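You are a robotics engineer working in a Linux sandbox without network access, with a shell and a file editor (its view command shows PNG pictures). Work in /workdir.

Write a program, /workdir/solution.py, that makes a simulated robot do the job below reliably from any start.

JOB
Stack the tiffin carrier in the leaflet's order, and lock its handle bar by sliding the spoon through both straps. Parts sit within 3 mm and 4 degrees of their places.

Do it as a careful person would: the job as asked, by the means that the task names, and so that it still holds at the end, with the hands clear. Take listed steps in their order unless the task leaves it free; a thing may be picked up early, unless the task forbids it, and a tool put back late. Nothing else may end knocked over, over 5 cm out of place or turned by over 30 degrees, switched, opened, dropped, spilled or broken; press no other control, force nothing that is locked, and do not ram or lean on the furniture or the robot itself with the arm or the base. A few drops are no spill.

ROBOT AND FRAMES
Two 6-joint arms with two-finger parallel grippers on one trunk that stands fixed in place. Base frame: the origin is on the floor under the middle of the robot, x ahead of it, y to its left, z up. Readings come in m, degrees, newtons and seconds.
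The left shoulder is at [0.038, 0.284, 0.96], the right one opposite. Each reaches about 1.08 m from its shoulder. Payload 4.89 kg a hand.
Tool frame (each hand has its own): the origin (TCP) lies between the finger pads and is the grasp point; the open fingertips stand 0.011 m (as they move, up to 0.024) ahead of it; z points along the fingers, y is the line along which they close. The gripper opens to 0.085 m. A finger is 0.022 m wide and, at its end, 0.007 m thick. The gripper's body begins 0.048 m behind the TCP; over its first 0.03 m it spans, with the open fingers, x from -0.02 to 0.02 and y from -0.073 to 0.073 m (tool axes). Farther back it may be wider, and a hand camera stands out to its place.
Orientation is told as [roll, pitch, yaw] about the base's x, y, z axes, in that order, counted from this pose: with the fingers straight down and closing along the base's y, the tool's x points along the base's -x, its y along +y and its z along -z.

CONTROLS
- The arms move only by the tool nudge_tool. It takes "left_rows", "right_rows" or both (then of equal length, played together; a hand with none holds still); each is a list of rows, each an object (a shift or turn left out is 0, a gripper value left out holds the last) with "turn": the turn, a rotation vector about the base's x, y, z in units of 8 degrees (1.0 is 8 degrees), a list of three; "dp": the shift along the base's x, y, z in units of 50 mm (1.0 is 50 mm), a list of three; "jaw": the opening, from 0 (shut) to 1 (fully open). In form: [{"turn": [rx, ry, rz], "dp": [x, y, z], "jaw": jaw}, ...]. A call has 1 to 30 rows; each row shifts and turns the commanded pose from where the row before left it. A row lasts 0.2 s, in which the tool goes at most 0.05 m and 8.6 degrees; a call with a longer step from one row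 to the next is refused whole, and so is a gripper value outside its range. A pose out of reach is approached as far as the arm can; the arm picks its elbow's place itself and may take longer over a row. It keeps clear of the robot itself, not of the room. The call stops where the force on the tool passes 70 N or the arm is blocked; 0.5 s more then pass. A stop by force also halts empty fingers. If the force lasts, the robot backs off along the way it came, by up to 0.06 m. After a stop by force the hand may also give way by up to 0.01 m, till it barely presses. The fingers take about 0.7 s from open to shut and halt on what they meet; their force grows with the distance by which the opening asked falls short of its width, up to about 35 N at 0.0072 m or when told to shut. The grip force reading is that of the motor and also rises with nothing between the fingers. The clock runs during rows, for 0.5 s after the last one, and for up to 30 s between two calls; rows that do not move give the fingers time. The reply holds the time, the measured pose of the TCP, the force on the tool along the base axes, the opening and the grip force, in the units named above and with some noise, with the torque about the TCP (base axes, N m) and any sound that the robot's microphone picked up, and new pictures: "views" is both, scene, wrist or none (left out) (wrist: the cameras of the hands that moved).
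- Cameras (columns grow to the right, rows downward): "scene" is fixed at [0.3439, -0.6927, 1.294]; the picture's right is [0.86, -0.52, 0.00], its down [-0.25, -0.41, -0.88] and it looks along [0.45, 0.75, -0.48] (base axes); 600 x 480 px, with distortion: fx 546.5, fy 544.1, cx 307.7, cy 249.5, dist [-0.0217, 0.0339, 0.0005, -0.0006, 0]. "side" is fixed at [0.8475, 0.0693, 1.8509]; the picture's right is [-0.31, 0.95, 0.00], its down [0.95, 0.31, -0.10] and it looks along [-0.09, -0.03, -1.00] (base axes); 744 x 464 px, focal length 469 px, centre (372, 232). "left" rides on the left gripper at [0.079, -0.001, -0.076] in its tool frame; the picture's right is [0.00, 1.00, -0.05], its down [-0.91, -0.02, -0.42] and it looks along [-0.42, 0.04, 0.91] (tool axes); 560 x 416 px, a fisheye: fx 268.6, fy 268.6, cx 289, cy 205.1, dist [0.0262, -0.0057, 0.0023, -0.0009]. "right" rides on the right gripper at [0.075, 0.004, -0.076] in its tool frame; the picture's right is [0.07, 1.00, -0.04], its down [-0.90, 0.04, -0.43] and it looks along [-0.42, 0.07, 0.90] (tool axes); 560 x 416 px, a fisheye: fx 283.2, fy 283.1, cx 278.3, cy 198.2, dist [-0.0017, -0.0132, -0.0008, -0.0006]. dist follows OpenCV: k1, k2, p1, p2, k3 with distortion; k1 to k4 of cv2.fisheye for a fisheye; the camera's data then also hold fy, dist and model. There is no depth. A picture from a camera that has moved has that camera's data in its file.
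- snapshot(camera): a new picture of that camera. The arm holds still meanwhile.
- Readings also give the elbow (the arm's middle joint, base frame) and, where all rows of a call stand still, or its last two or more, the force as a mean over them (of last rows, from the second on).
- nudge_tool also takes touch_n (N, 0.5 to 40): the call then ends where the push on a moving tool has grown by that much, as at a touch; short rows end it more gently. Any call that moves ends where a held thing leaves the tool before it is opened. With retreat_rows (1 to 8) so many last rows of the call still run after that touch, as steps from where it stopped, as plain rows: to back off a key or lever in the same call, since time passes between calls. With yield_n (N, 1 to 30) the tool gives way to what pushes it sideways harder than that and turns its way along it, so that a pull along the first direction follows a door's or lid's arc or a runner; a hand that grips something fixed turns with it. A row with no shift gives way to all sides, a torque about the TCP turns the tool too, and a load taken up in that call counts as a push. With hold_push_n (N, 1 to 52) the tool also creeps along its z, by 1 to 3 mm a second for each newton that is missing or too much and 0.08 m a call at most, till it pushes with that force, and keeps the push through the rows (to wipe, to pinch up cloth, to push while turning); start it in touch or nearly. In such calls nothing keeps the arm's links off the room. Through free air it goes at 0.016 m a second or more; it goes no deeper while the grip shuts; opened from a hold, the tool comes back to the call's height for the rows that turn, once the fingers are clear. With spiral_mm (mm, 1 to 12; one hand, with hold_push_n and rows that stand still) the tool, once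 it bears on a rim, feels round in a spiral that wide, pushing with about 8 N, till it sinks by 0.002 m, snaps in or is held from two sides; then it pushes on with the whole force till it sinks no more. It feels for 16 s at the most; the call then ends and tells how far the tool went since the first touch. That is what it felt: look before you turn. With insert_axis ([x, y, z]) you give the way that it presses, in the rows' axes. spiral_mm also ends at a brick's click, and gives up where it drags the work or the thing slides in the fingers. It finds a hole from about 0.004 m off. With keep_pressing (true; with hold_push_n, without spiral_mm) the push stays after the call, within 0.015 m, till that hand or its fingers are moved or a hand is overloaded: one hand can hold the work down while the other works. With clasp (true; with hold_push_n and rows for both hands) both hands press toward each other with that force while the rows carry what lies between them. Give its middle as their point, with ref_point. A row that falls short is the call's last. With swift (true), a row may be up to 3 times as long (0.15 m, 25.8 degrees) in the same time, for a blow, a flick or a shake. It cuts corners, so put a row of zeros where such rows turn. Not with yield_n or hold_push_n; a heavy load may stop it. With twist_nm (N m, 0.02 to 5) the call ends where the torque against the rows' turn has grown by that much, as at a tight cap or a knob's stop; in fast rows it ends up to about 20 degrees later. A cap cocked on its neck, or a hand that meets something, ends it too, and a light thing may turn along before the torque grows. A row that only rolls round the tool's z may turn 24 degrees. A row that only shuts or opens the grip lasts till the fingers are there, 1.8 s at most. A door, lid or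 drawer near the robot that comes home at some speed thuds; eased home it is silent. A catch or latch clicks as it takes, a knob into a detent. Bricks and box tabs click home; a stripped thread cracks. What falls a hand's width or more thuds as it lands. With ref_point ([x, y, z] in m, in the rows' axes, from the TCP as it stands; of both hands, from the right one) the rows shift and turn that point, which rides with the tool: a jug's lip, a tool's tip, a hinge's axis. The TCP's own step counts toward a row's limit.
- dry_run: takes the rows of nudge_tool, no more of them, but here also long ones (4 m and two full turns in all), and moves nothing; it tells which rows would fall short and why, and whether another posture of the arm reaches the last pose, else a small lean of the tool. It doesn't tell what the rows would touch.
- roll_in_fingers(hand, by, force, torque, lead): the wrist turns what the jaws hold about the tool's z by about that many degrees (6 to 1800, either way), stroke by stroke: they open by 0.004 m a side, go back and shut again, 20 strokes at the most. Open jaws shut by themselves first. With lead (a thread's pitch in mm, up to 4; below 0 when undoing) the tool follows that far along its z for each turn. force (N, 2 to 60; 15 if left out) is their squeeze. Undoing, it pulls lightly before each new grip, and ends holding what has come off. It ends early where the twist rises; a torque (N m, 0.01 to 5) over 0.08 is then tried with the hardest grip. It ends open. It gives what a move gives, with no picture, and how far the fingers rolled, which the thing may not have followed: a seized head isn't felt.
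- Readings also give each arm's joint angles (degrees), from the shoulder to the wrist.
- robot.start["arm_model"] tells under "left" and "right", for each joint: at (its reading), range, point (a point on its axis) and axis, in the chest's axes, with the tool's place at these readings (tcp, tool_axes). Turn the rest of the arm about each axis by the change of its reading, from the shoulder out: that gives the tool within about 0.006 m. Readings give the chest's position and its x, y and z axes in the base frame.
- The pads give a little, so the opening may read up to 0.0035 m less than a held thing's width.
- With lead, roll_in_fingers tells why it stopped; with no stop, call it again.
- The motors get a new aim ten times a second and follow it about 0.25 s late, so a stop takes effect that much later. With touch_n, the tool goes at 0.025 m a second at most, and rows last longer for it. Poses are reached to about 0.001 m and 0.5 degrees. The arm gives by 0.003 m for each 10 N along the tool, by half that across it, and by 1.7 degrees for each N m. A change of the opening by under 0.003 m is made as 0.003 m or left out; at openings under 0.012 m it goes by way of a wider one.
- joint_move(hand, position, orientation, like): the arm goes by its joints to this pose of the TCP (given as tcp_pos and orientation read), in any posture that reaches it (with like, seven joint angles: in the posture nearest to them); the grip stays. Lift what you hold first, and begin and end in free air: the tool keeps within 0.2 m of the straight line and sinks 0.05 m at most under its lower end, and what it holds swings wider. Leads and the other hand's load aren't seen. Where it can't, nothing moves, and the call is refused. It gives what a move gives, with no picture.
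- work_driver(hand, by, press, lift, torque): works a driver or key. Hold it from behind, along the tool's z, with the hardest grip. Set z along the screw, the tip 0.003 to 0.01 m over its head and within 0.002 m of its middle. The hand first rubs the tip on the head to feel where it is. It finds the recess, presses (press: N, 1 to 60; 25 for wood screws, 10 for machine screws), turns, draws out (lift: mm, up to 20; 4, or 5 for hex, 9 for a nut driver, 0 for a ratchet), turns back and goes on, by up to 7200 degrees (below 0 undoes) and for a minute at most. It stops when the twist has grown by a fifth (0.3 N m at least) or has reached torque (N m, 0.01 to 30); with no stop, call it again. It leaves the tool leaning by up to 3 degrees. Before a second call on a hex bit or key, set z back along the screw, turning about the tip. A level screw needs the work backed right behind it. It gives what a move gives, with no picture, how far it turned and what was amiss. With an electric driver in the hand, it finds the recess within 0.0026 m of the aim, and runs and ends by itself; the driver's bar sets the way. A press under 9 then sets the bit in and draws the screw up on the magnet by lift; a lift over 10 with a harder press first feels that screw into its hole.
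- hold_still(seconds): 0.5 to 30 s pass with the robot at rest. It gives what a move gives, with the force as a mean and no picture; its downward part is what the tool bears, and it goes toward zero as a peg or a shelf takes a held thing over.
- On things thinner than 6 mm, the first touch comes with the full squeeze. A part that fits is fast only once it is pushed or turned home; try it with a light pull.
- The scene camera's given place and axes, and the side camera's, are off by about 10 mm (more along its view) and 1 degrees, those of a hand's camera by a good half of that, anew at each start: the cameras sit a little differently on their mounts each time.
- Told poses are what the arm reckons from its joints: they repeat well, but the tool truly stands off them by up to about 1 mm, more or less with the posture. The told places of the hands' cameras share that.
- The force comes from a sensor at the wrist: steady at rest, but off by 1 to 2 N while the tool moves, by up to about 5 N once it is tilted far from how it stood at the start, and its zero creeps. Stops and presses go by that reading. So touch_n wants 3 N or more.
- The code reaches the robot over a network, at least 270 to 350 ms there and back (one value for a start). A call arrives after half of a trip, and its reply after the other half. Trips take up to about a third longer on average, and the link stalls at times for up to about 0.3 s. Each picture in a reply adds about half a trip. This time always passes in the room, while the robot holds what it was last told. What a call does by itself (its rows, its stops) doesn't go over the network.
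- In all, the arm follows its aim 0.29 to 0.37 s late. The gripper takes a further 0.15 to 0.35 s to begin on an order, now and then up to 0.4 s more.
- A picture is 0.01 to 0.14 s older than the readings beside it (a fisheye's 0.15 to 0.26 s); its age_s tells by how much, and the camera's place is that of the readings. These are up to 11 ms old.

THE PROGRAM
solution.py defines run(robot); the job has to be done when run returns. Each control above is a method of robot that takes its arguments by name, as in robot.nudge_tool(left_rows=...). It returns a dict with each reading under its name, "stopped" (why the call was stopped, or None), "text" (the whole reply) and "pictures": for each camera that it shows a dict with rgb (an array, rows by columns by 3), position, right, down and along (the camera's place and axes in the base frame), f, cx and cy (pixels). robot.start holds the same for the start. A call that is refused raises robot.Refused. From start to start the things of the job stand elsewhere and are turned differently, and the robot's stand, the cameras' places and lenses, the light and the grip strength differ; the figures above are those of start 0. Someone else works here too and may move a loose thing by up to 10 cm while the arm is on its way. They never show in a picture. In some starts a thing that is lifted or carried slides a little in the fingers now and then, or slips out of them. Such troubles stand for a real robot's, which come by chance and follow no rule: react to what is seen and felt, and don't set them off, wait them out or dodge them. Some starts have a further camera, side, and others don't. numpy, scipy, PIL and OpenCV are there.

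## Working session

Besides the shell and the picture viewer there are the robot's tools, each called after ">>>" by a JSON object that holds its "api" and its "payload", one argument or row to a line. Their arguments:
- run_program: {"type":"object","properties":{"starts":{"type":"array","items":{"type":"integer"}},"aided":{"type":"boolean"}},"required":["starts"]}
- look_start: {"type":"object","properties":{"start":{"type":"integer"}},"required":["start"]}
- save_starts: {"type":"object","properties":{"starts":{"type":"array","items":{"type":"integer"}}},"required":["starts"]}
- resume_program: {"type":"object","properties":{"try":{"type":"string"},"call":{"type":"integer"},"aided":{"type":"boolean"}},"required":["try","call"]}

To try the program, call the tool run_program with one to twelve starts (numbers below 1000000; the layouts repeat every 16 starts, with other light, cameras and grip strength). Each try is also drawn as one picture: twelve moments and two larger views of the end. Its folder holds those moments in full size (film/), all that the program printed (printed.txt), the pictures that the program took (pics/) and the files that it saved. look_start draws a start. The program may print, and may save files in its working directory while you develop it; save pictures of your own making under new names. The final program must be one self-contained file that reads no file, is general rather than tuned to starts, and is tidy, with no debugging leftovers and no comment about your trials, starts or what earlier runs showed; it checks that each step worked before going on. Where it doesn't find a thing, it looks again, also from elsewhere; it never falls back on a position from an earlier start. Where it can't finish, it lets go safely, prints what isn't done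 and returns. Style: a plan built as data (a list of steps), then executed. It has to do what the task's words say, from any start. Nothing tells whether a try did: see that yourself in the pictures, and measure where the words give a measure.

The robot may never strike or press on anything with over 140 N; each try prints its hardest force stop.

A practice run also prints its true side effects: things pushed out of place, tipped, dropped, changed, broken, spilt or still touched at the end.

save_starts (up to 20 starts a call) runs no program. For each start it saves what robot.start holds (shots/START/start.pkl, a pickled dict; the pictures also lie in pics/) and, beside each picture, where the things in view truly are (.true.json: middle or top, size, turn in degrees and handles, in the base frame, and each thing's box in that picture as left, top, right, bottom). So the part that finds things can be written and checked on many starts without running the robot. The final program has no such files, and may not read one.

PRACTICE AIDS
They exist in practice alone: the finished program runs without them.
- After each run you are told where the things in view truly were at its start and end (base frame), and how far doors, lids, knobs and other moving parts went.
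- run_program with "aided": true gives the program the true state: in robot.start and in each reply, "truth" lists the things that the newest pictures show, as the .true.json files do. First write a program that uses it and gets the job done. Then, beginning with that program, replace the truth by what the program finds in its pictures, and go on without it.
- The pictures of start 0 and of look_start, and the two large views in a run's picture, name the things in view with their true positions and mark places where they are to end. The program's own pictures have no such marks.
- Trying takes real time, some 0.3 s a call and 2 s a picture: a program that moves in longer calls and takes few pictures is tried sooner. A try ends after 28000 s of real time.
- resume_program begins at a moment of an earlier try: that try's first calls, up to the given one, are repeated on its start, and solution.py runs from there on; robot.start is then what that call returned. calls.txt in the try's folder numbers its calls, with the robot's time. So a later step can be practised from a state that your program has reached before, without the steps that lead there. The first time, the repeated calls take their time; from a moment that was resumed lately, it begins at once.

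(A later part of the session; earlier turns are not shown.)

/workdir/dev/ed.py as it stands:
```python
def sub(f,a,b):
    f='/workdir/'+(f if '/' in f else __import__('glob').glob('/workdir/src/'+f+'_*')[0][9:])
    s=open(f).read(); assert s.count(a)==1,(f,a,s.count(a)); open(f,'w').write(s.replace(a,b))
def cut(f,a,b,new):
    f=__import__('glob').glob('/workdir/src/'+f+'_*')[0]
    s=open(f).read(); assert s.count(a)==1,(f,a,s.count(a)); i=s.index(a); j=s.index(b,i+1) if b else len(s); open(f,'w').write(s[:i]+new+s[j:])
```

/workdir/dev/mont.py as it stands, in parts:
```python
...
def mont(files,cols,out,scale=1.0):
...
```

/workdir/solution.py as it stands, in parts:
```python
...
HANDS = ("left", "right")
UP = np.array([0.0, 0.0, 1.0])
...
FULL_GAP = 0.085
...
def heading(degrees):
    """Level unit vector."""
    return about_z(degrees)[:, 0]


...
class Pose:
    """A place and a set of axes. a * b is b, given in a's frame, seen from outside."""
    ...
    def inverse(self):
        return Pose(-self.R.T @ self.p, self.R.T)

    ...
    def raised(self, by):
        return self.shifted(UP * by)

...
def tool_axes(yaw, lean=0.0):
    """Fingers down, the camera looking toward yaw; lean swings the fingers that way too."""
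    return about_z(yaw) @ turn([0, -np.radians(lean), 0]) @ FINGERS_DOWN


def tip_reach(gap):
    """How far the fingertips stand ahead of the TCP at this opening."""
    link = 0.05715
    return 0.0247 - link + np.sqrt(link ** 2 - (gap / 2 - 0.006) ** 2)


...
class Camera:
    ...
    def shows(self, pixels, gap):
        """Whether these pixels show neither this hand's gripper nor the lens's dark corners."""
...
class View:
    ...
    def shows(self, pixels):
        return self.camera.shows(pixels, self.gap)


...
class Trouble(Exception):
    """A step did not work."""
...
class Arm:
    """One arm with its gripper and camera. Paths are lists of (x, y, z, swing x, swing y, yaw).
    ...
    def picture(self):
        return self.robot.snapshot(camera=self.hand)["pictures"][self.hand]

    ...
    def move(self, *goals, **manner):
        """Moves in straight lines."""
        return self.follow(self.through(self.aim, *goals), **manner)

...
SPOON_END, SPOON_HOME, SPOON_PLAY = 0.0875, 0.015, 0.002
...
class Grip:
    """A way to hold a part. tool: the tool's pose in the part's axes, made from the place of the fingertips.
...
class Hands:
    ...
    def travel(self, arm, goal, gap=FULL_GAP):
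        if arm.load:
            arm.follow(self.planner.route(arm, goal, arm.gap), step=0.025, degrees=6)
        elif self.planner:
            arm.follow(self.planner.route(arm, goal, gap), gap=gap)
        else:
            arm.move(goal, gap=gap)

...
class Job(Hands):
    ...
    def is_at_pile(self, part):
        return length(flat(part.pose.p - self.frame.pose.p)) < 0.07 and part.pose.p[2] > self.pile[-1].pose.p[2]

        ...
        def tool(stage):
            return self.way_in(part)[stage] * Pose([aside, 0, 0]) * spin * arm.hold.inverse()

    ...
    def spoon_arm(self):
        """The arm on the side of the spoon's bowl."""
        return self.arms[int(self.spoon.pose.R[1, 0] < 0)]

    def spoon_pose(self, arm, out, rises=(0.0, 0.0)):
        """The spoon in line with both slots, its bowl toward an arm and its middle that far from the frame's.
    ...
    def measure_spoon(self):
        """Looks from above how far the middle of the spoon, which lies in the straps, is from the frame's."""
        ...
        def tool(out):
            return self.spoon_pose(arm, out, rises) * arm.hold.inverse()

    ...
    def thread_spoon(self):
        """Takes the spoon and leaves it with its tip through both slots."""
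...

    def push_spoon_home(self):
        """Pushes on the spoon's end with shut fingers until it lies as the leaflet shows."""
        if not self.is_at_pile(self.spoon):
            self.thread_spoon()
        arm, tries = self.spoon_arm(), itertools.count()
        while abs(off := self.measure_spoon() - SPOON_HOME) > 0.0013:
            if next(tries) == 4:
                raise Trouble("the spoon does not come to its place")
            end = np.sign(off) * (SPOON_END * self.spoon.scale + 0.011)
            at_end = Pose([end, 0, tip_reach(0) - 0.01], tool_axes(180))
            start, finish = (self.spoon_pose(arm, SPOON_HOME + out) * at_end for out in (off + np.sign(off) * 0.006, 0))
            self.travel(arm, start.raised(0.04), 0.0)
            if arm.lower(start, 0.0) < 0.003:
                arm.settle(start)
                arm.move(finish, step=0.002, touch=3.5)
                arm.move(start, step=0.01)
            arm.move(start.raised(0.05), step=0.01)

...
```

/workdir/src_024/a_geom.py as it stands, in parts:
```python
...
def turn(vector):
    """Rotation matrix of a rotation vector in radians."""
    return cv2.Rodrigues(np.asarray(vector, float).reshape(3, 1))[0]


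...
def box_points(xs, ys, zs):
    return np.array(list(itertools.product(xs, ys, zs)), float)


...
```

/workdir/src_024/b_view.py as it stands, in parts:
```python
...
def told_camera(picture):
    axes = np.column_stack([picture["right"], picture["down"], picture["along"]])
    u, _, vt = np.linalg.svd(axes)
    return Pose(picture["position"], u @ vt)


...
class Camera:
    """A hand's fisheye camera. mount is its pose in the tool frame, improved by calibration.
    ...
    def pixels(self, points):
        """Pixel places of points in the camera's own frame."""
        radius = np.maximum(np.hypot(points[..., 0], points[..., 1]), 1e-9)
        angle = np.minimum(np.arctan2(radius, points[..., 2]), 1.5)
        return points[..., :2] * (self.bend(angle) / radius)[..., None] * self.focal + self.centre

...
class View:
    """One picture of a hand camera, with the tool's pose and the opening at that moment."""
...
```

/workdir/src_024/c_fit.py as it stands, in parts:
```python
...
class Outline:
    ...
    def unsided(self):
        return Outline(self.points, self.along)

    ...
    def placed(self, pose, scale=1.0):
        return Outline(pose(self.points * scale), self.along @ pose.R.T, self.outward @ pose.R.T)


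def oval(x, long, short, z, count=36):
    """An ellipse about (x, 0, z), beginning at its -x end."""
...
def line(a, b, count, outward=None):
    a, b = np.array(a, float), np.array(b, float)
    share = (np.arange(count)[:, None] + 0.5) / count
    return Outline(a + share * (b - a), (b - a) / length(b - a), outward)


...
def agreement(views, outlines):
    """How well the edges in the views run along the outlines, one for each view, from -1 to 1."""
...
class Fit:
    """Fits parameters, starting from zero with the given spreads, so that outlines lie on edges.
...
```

View /workdir/runs/024_start1018/film.png

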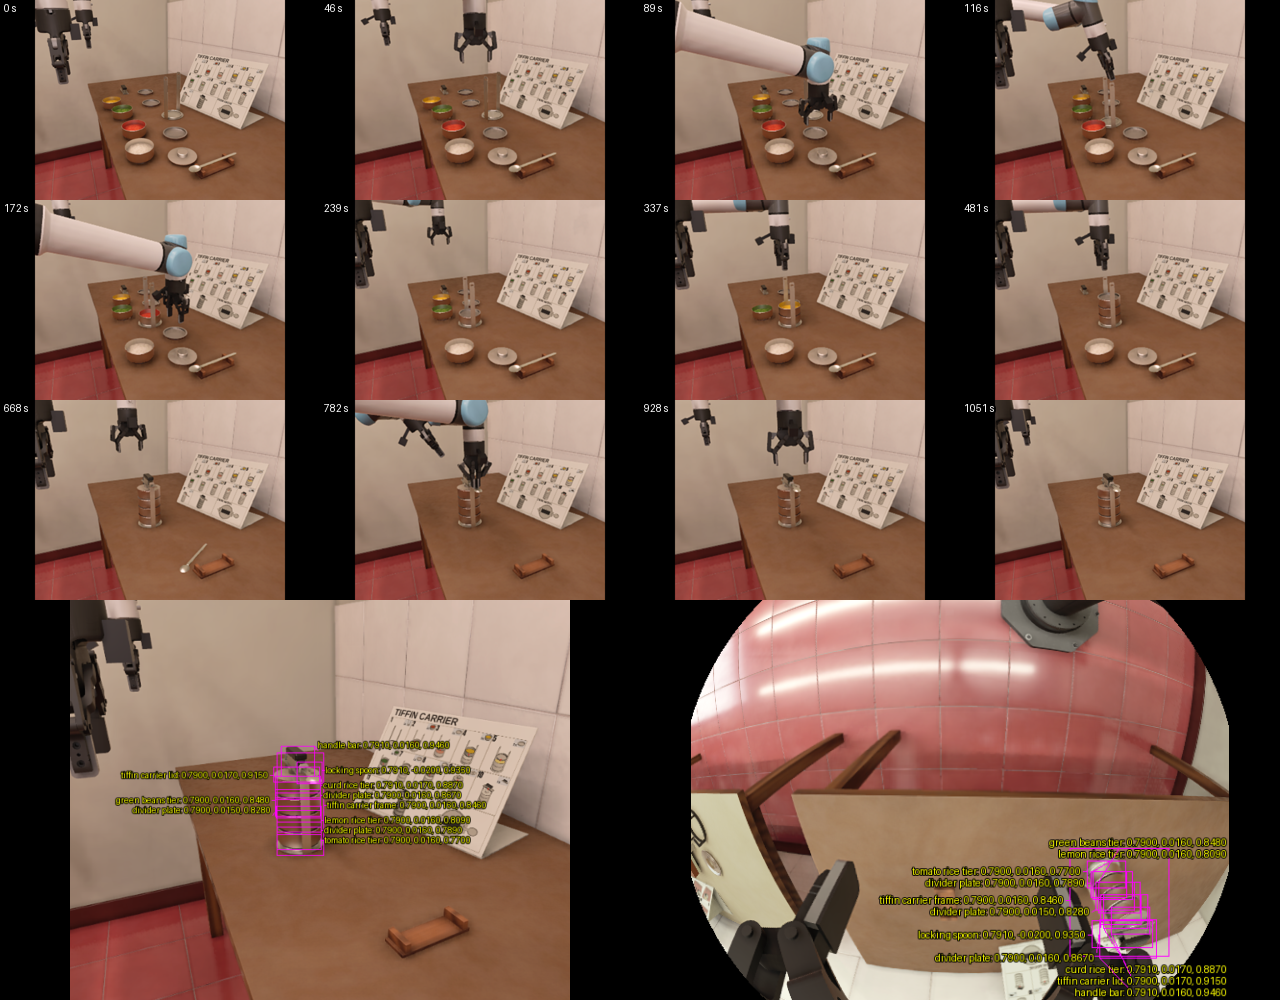

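```bash
cd /workdir && ls runs/024_start1018/pics | grep png | awk -F_ '$1>=335' | tr '\n' ' '; cat dev/mont.py; cd dev; python - <<'E'
import cv2,glob
from mont import mont
fs=[f for f in sorted(glob.glob('/workdir/runs/024_start1018/pics/*.png')) if 336<=int(f.split('/')[-1][:3])<=372]
print([f.split('/')[-1] for f in fs])
ims=[]
for f in fs[:16]:
    im=cv2.imread(f)[::-1,::-1].copy(); cv2.putText(im,f.split('/')[-1],(5,20),0,0.6,(0,255,0)); ims.append(im)
mont(ims,4,'m1.png',0.8)
E
```

```text
344_left.png 346_left.png 348_left.png 351_left.png 353_left.png 355_left.png 358_right.png 360_right.png 362_right.png 364_right.png 366_right.png 369_right.png 372_left.png 375_right.png 377_right.png 386_right.png 387_left.png 391_right.png 392_left.png 395_right.png 396_left.png 399_left.png 401_right.png 402_left.png 406_left.png 409_left.png 411_right.png 412_left.png 415_left.png 420_right.png 423_left.png 425_left.png 427_left.png 429_left.png 432_left.png 434_left.png 437_right.png 439_right.png 441_right.png 443_right.png 445_right.png 447_right.png 450_left.png 454_right.png 457_left.png 459_left.png 461_left.png 463_left.png 465_left.png 467_left.png 470_right.png 472_right.png 474_right.png 477_right.png 479_right.png 481_right.png 484_left.png 487_right.png 490_left.png 492_left.png 495_left.png 497_left.png 499_left.png 501_left.png 504_right.png 506_right.png 508_right.png 510_right.png 512_right.png 514_right.png 517_left.png 521_right.png import sys,cv2,numpy as np
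def mont(files,cols,out,scale=1.0):
    ims=[cv2.imread(f) if isinstance(f,str) else f for f in files]
    ims=[cv2.resize(i,None,fx=scale,fy=scale,interpolation=cv2.INTER_AREA if scale<1 else cv2.INTER_CUBIC) for i in ims]
    h=max(i.shape[0] for i in ims);w=max(i.shape[1] for i in ims)
    rows=(len(ims)+cols-1)//cols
    M=np.zeros((rows*h,cols*w,3),np.uint8)
    for k,i in enumerate(ims):
        if i.ndim==2: i=cv2.cvtColor(i,cv2.COLOR_GRAY2BGR)
        M[k//cols*h:k//cols*h+i.shape[0],k%cols*w:k%cols*w+i.shape[1]]=i
    cv2.imwrite(out,M)
if __name__=='__main__':
    mont(sys.argv[4:],int(sys.argv[2]),sys.argv[1],float(sys.argv[3]))
['344_left.png', '346_left.png', '348_left.png', '351_left.png', '353_left.png', '355_left.png', '358_right.png', '360_right.png', '362_right.png', '364_right.png', '366_right.png', '369_right.png', '372_left.png']
```

View /workdir/dev/m1.png

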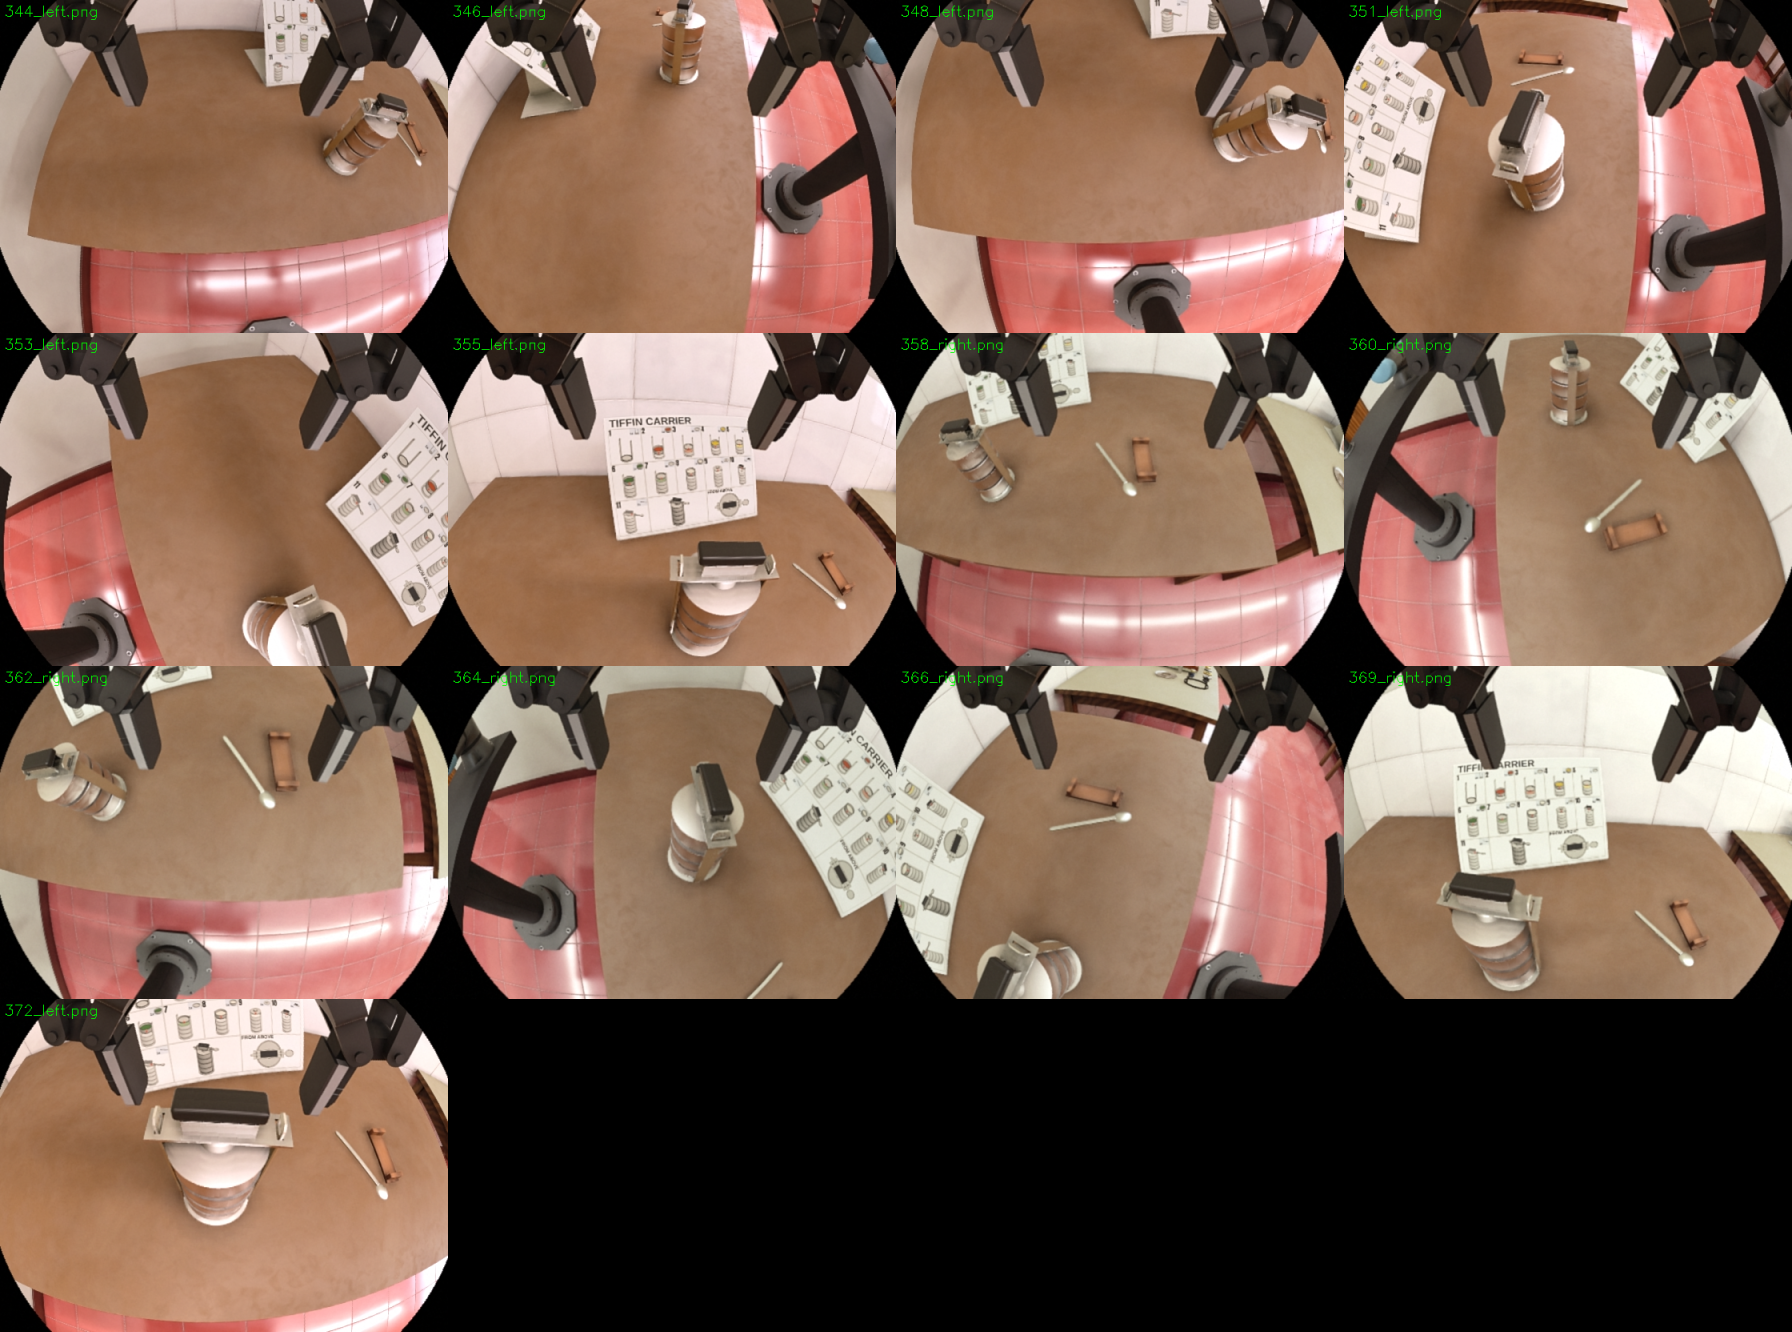

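```bash
cd /workdir/dev; python - <<'E'
import cv2,glob
from mont import mont
ims=[]
for n,b in (('377_right',(150,40,410,300)),('386_right',(150,40,410,300)),('415_left',(130,80,470,340)),('420_right',(160,40,480,260))):
    im=cv2.imread(f'/workdir/runs/024_start1018/pics/{n}.png')[::-1,::-1][b[1]:b[3],b[0]:b[2]].copy(); ims.append(im)
mont(ims,2,'m1.png',2.2)
E
```

```text
(no output)
```

View /workdir/dev/m1.png

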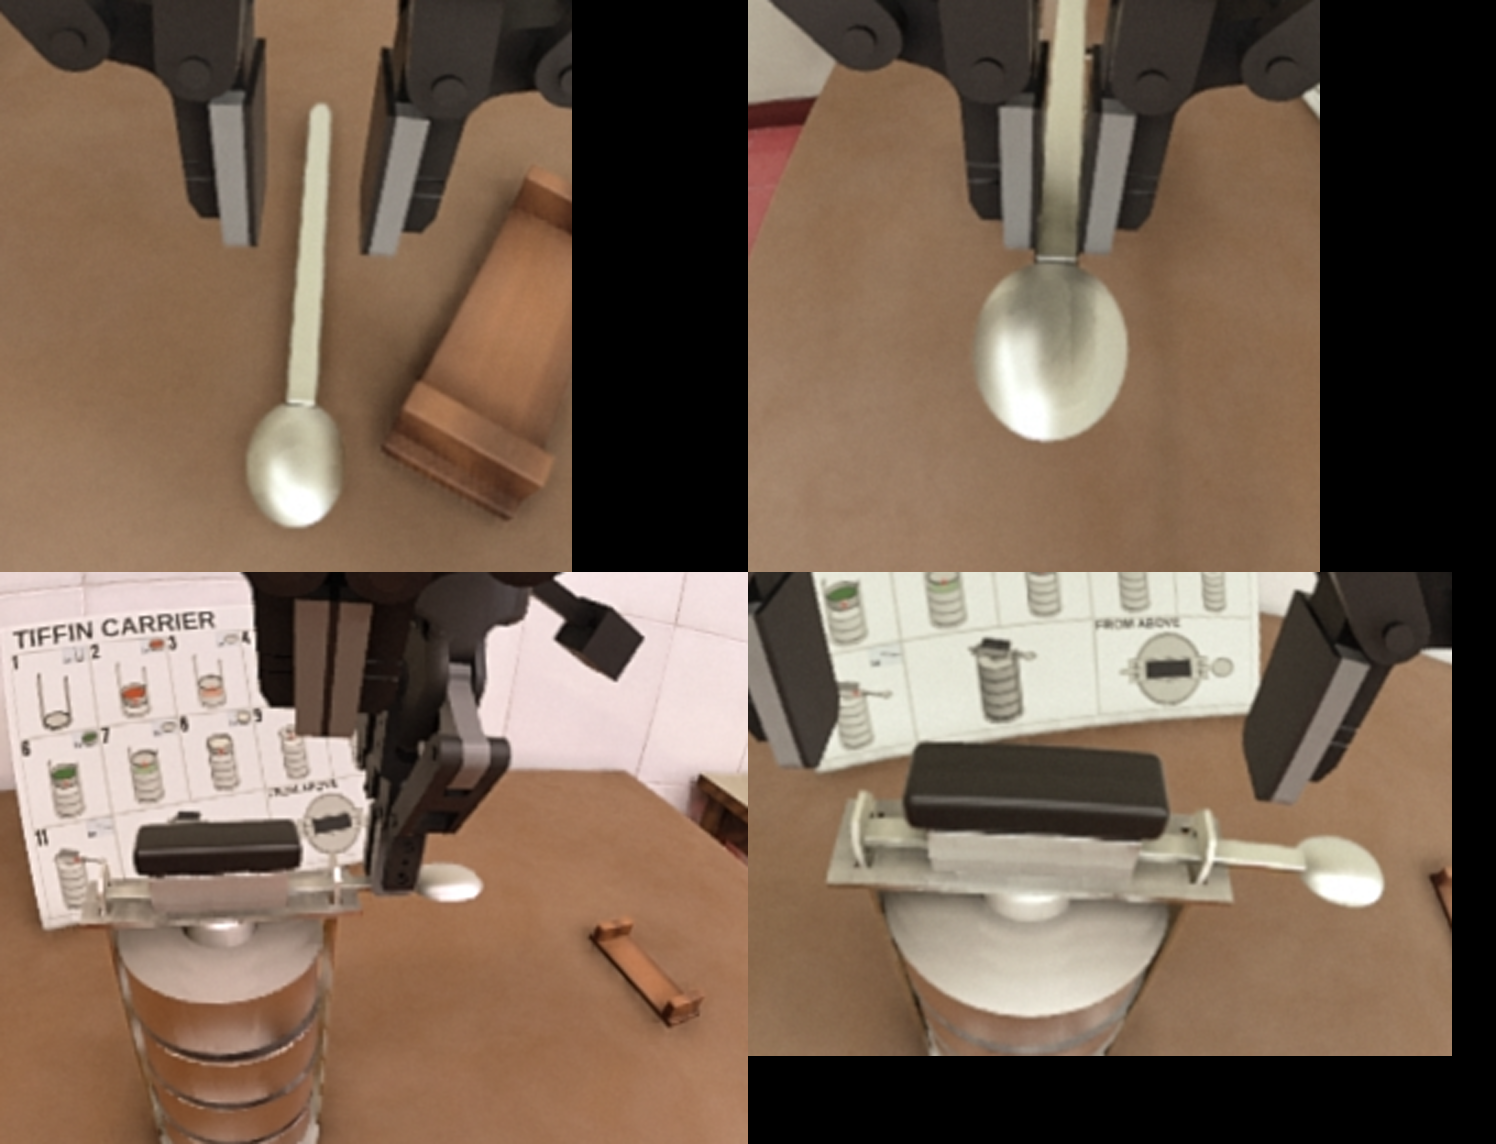

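```bash
cd /workdir/dev; tail -95 ../runs/024_start1010/calls.txt | awk '{printf "%s:%s%s ",$1,$2,($4=="snapshot"?"S":"")}'; python - <<'E'
import cv2,glob
from mont import mont
fs=sorted(glob.glob('/workdir/runs/024_start1010/pics/*.png'))[-24:]
print([f.split('/')[-1] for f in fs])
ims=[]
for f in fs[2:10]+fs[-1:]:
    im=cv2.imread(f)[::-1,::-1][110:230,170:490].copy(); cv2.putText(im,f.split('/')[-1],(5,12),0,0.4,(0,255,0)); ims.append(im)
mont(ims,3,'m1.png',1.7)
E
```

```text
279:647.8 280:648.2S 281:654.1 282:654.5S 283:655.3S 284:657.0 285:658.5 286:659.9 287:662.6 288:662.9S 289:664.8 290:666.8 291:669.9 292:673.5 293:673.9S 294:675.6 295:676.0S 296:680.4 297:684.2 298:685.6 299:687.0 300:691.1 301:693.0 302:695.5 303:699.1 304:699.5S 305:703.9 306:707.5 307:708.9 308:710.3 309:711.8 310:713.9 311:715.3 312:717.6 313:721.3 314:721.6S 315:726.0 316:729.6 317:731.1 318:733.1 319:734.5 320:736.8 321:740.5 322:740.8S 323:745.3 324:749.0 325:750.4 326:752.4 327:753.9 328:756.3 329:760.0 330:760.4S 331:764.5 332:766.8 333:767.2S 334:770.8 335:771.2S 336:775.2 337:775.6S 338:779.6 339:780.0S 340:785.2 341:785.6S 342:789.6 343:790.0S 344:793.3 345:795.5 346:795.9S 347:799.5 348:799.9S 349:803.9 350:804.3S 351:808.3 352:808.6S 353:813.8 354:814.1S 355:818.2 356:818.6S 357:821.8 358:826.0 359:826.4S 360:842.4 361:846.3 362:846.6S 363:851.2 364:854.8 365:856.3 366:857.7 367:859.2 368:861.4 369:862.8 370:865.2 371:868.9 372:869.2S 373:873.4 ['327_right.png', '328_left.png', '333_left.png', '338_right.png', '340_right.png', '350_right.png', '360_right.png', '369_right.png', '377_right.png', '380_left.png', '383_left.png', '385_left.png', '387_left.png', '389_left.png', '391_left.png', '394_right.png', '396_right.png', '398_right.png', '400_right.png', '403_right.png', '405_right.png',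 '408_left.png', '411_right.png', '422_right.png']
```

View /workdir/dev/m1.png

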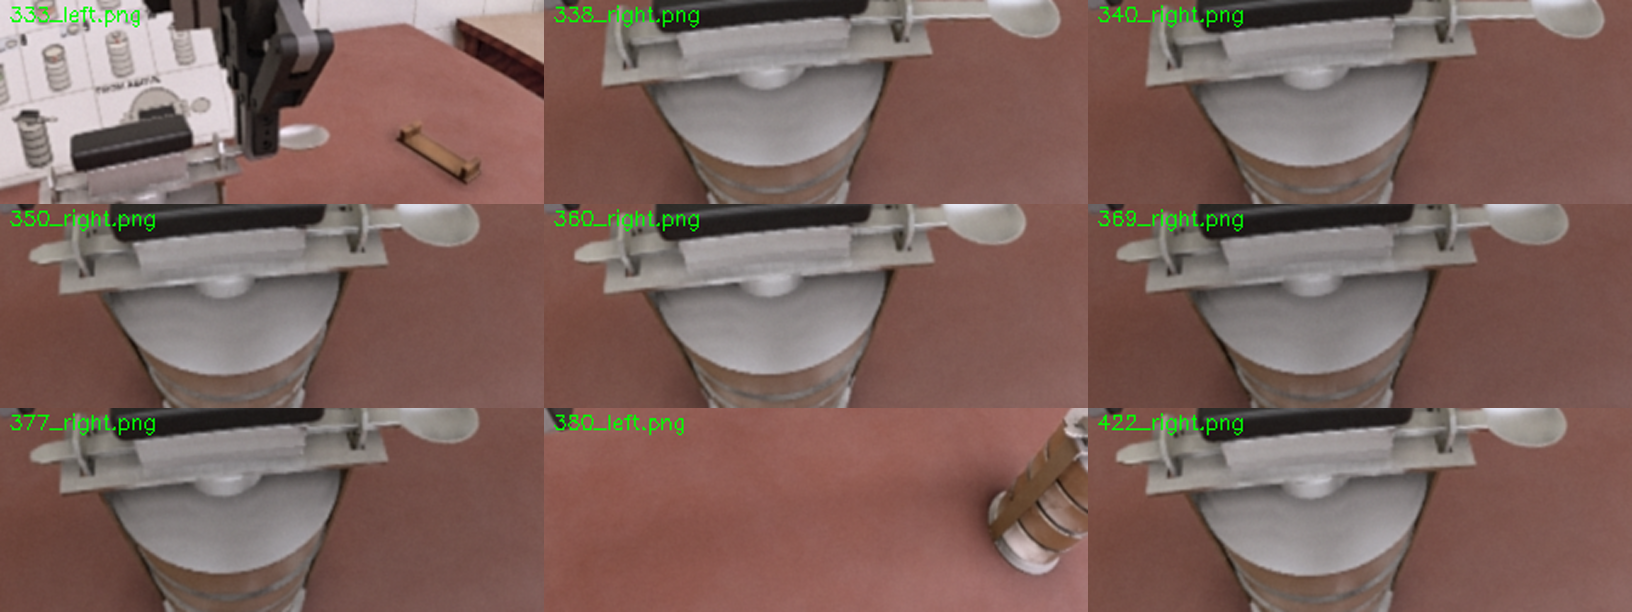

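```bash
cd /workdir/dev && python - <<'E'
from ed import *
cut('j','    def push_spoon_home(','            self.travel(arm, start.raised(0.04)','''    def push_spoon_home(self):
        """Pushes on the spoon's end with shut fingers, each time a little further, until it lies as the leaflet shows."""
        if not self.is_at_pile(self.spoon):
            self.thread_spoon()
        arm, ends = self.spoon_arm(), []
        while abs(off := self.measure_spoon() - SPOON_HOME) > 0.0013:
            if len(ends) == 5:
                raise Trouble("the spoon does not come to its place")
            end = np.sign(off)
            at_end = Pose([end * (SPOON_END * self.spoon.scale + 0.011), 0, tip_reach(0) - 0.01], tool_axes(180))
            start, finish = (self.spoon_pose(arm, SPOON_HOME + end * out) * at_end
                             for out in (abs(off) + 0.006, -0.0008 * ends.count(end)))
            ends.append(end)
''')
E
sed -n 334,346p ../runs/024_start1018/calls.txt | tr '\n' ';'; echo; sed -n 258,272p ../runs/024_start1010/calls.txt | tr '\n' ';'; grep -h "measure_spoon [0-9]" ../runs/02[123]*/log.txt | awk '{printf "%s ",$3}' | cut -c1-900; python - <<'E'
import pickle
d=pickle.load(open('/workdir/shots/0/start.pkl','rb'))
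for h in ('left','right'): print(h,d['arm_model'][h]['range'],d['arm_model'][h]['at'])
E
cat > p_side.py <<'E'
def run(robot):
    import pickle
    L,R=[Arm(robot,h) for h in HANDS]
    spoon=R.pose*Grip(0,180,np.array([0.0405,0,-0.0015]),0.021,0.0085).tool.inverse()
    bowl=spoon([0.066,0,0]); out=[]
    for e,lean,yaw,d in ((15,30,0,0.22),(0,40,0,0.22),(0,40,-20,0.22),(0,40,20,0.2),(0,65,0,0.2)):
        axes=tool_axes(yaw,lean)
        L.move(Pose(bowl-d*heading(yaw)+d*np.tan(np.radians(e))*UP-axes@L.camera.mount.p,axes),gap=FULL_GAP)
        out.append((L.picture(),L.gap))
    pickle.dump((out,spoon.p,spoon.R,dict(robot.start)),open('side.pkl','wb'))
E
cat ../src/[a-e]*.py p_side.py > ../solution.py
```

```text
334 740.0 s nudge_tool;335 742.3 s nudge_tool;336 745.5 s nudge_tool;337 748.8 s nudge_tool;338 749.1 s snapshot;339 750.0 s snapshot;340 752.0 s nudge_tool;341 753.2 s nudge_tool;342 754.5 s nudge_tool;343 754.8 s snapshot;344 755.8 s snapshot;345 757.7 s nudge_tool;346 760.2 s nudge_tool;
258 609.7 s nudge_tool;259 613.9 s nudge_tool;260 615.8 s nudge_tool;261 617.6 s nudge_tool;262 619.6 s nudge_tool;263 624.0 s nudge_tool;264 627.1 s nudge_tool;265 627.5 s snapshot;266 628.4 s snapshot;267 630.5 s nudge_tool;268 631.9 s nudge_tool;269 632.2 s snapshot;270 633.2 s snapshot;271 635.2 s nudge_tool;272 636.7 s nudge_tool;33.8 33.8 14.6 32.0 32.0 15.8 32.4 32.3 15.0 33.2 33.3 15.7 33.3 33.4 15.8 32.5 32.3 15.1 32.5 32.5 16.7 15.6 33.8 33.7 16.1 33.0 32.9 15.8 33.1 32.9 15.2 34.1 33.9 15.1 32.1 32.1 16.1 33.7 33.7 16.0 33.1 33.2 15.1 33.5 33.8 16.2 33.1 33.3 15.6 31.5 31.5 15.5 33.1 33.0 16.0 33.1 32.6 15.6 33.4 33.4 16.3 33.7 33.8 15.5 34.4 34.3 16.2 32.2 32.3 16.9 16.4 15.8 34.1 34.1 16.3 16.1 32.0 32.2 14.5 33.5 33.6 16.1 33.6 33.5 15.9 33.3 33.1 15.0 33.4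 33.4 13.6 14.9 33.3 33.5 15.7 34.1 34.1 15.7 33.5 33.4 16.1 32.8 32.9 14.7 32.0 32.0 15.5 
left [[-170.0, 170.0], [-95.0, 112.0], [0.0, 0.0], [2.0, 164.0], [-66.0, 273.0], [-170.0, 170.0], [-175.0, 175.0]] [9.29, 0.25, 0.0, 100.28, 100.54, 90.12, 9.1]
right [[-170.0, 170.0], [-95.0, 112.0], [0.0, 0.0], [2.0, 164.0], [-66.0, 273.0], [-170.0, 170.0], [-175.0, 175.0]] [11.47, 1.73, 0.0, 92.39, 94.03, 90.1, 11.41]
```

>>> {"api": "resume_program", "payload": {
  "try": "024_start1018",
  "call": 337
}}

```text
start 1018: the program ran to its end; ended at 763 s after 12 calls; force stops 0; side effects: tiffin spoon is still touched; picture: runs/025_start1018/film.png
truly, at the start (base frame, m): tiffin carrier frame middle [0.911, 0.044, 0.846], turned -146.0 degrees; tomato rice tier middle [0.699, -0.073, 0.767], turned 4.0 degrees; divider plate middle [0.857, 0.223, 0.749], turned -80.0 degrees; lemon rice tier middle [0.652, 0.253, 0.767], turned 176.0 degrees; divider plate middle [0.877, 0.415, 0.749], turned 175.0 degrees; green beans tier middle [0.684, 0.114, 0.767], turned -171.0 degrees; divider plate middle [0.853, -0.129, 0.749], turned -126.0 degrees; curd rice tier middle [0.685, -0.224, 0.767], turned -87.0 degrees; tiffin carrier lid middle [0.817, -0.279, 0.756], turned 84.0 degrees; handle bar middle [0.757, 0.498, 0.762], turned 91.0 degrees; locking spoon middle [0.885, -0.363, 0.767], turned -172.0 degrees
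truly, at the end (base frame, m): tiffin carrier frame middle [0.789, 0.009, 0.846], turned -90.0 degrees; tomato rice tier middle [0.789, 0.01, 0.77], turned 64.0 degrees; divider plate middle [0.789, 0.009, 0.828], turned -111.0 degrees; lemon rice tier middle [0.789, 0.009, 0.809], turned 102.0 degrees; divider plate middle [0.789, 0.009, 0.867], turned 116.0 degrees; green beans tier middle [0.789, 0.009, 0.848], turned 129.0 degrees; divider plate middle [0.789, 0.01, 0.789], turned -97.0 degrees; curd rice tier middle [0.79, 0.011, 0.887], turned -28.0 degrees; tiffin carrier lid middle [0.789, 0.01, 0.915], turned 145.0 degrees; handle bar middle [0.79, 0.01, 0.946], turned -90.0 degrees; locking spoon middle [0.795, -0.167, 0.935], turned -89.0 degrees; wooden spoon rest middle [0.887, -0.362, 0.755], turned -172.0 degrees; tiffin carrier leaflet middle [1.147, 0.029, 0.872], turned -72.0 degrees
```

>>> {"api": "resume_program", "payload": {
  "try": "024_start1010",
  "call": 264
}}

```text
start 1010: the program ran to its end; ended at 643 s after 12 calls; force stops 0; side effects: tiffin spoon is still touched; picture: runs/026_start1010/film.png
truly, at the start (base frame, m): tiffin carrier frame middle [0.85, 0.128, 0.839], turned 164.0 degrees; tomato rice tier middle [0.706, -0.027, 0.762], turned 14.0 degrees; divider plate middle [0.828, 0.265, 0.745], turned -161.0 degrees; lemon rice tier middle [0.639, 0.339, 0.762], turned -111.0 degrees; divider plate middle [0.815, 0.38, 0.745], turned -70.0 degrees; green beans tier middle [0.649, 0.164, 0.762], turned 25.0 degrees; divider plate middle [0.877, -0.063, 0.745], turned 179.0 degrees; curd rice tier middle [0.671, -0.165, 0.762], turned 90.0 degrees; tiffin carrier lid middle [0.929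, -0.164, 0.752], turned 161.0 degrees; handle bar middle [0.748, 0.465, 0.757], turned -156.0 degrees; locking spoon middle [0.9, -0.31, 0.762], turned -151.0 degrees; wooden spoon rest middle [0.901, -0.305, 0.751], turned -163.0 degrees
truly, at the end (base frame, m): tiffin carrier frame middle [0.741, 0.091, 0.839], turned 90.0 degrees; tomato rice tier middle [0.741, 0.092, 0.765], turned 27.0 degrees; divider plate middle [0.742, 0.091, 0.784], turned -175.0 degrees; lemon rice tier middle [0.742, 0.092, 0.803], turned 173.0 degrees; divider plate middle [0.742, 0.09, 0.859], turned -130.0 degrees; green beans tier middle [0.743, 0.091, 0.841], turned -36.0 degrees; divider plate middle [0.743, 0.092, 0.822], turned -120.0 degrees; curd rice tier middle [0.742, 0.091, 0.879], turned 135.0 degrees; tiffin carrier lid middle [0.742, 0.091, 0.906], turned -139.0 degrees; handle bar middle [0.742, 0.092, 0.935], turned 90.0 degrees; locking spoon middle [0.746, -0.082, 0.923], turned -89.0 degrees; wooden spoon rest middle [0.903, -0.309, 0.751], turned -163.0 degrees
```

```bash
cd /workdir/dev && cat > t41.py <<'E'
from load import *
ims=[]
for r in ('025_start1018','026_start1010'):
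    out,p,R,st=pickle.load(open(f'/workdir/runs/{r}/side.pkl','rb'))
    for pic,g in out:
        cam=Camera(pic,Pose()); uv=cam.pixels(told_camera(pic).inverse()(Pose(p,R)([0.04,0,0]))).astype(int)
        ims.append(np.ascontiguousarray(pic['rgb'][uv[1]-45:uv[1]+45,uv[0]-70:uv[0]+55][::-1,::-1,::-1]))
mont(ims,5,'m1.png',2.8)
E
python t41.py
```

```text
(no output)
```

View /workdir/dev/m1.png

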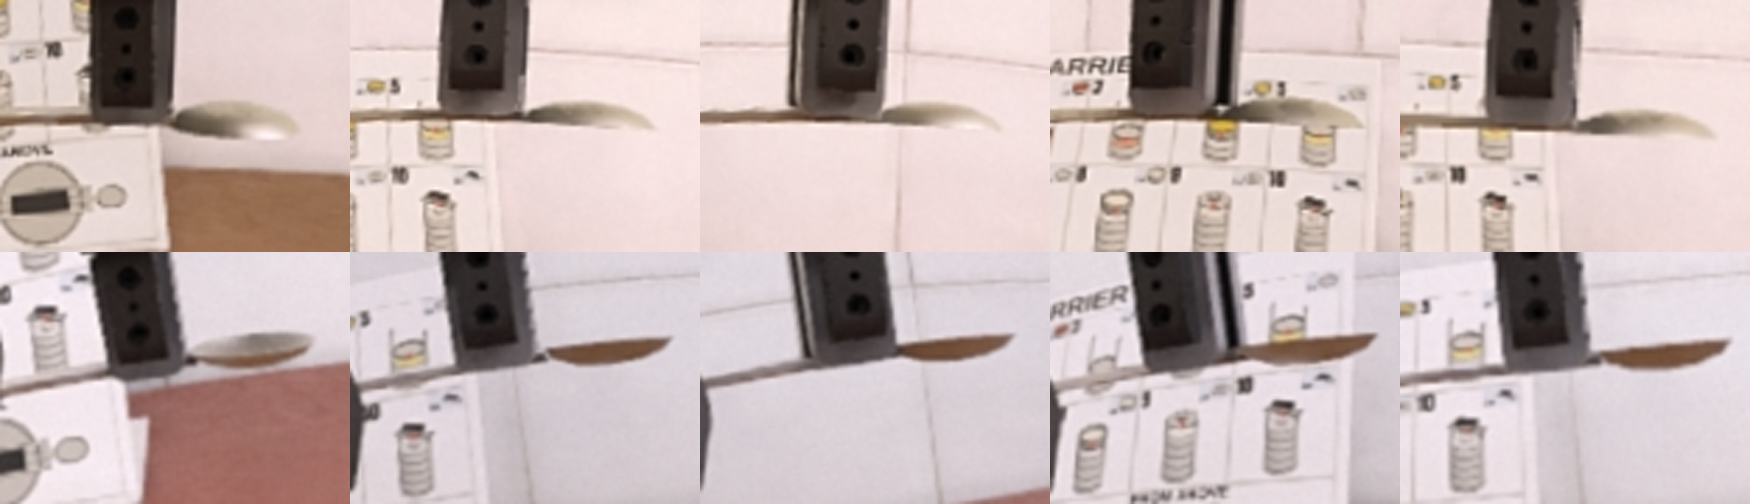

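```bash
cd /workdir/dev && cat > t42.py <<'E'
from load import *
for c in (0.0055,0.006,0.0065):
  B=(oval(0.0692,0.0183,c,0)[1:18]+line([0.052,0,0],[0.086,0,0],12)).placed(Pose(UP*0.0015,turn([np.pi/2,0,0]))).unsided()
  O=Pose(R=turn([np.pi,0,0]))
  for r,sc in (('025_start1018',1.04),('026_start1010',1.005)):
    out,p,R,st=pickle.load(open(f'/workdir/runs/{r}/side.pkl','rb')); S=Pose(p,R); res=[]
    for pic,g in out[1:]:
        cam=Camera(pic,Pose()); cam.shows=lambda px,g:np.ones(px.shape[:-1],bool); v=View(pic,cam,g)
        shifts=box_points(np.arange(-0.008,0.0081,0.001),[0],np.arange(-0.008,0.0081,0.0005))
        a=[max(agreement([v],[B.placed(S*Pose(s)*o,sc)]) for s in shifts) for o in (Pose(),O)]
        f=[max(Fit(lambda x:[(v,B.placed(S*Pose(x)*o,sc),None,0)],[0.005,0,0.005],5,s).support for s in shifts[::29]) for o in (Pose(),O)]
        res.append('agr %.2f/%.2f fit %.2f/%.2f |'%(*a,*f))
    print(c,r[-4:],*res)
E
python t42.py
```

```text
0.0055 1018 agr 0.43/0.56 fit 0.49/0.77 | agr 0.36/0.52 fit 0.45/0.68 | agr 0.35/0.49 fit 0.49/0.71 | agr 0.39/0.57 fit 0.50/0.76 |
0.0055 1010 agr 0.64/0.51 fit 0.88/0.59 | agr 0.66/0.52 fit 0.82/0.60 | agr 0.63/0.50 fit 0.80/0.59 | agr 0.63/0.51 fit 0.89/0.57 |
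0.006 1018 agr 0.42/0.56 fit 0.52/0.81 | agr 0.35/0.51 fit 0.45/0.73 | agr 0.35/0.48 fit 0.56/0.77 | agr 0.39/0.57 fit 0.49/0.78 |
0.006 1010 agr 0.65/0.50 fit 0.94/0.62 | agr 0.65/0.50 fit 0.89/0.63 | agr 0.63/0.49 fit 0.89/0.58 | agr 0.63/0.50 fit 0.95/0.61 |
0.0065 1018 agr 0.42/0.56 fit 0.53/0.83 | agr 0.33/0.50 fit 0.48/0.74 | agr 0.34/0.46 fit 0.56/0.80 | agr 0.37/0.56 fit 0.46/0.75 |
0.0065 1010 agr 0.65/0.48 fit 0.96/0.64 | agr 0.65/0.48 fit 0.91/0.63 | agr 0.63/0.47 fit 0.93/0.61 | agr 0.63/0.49 fit 0.96/0.61 |
```

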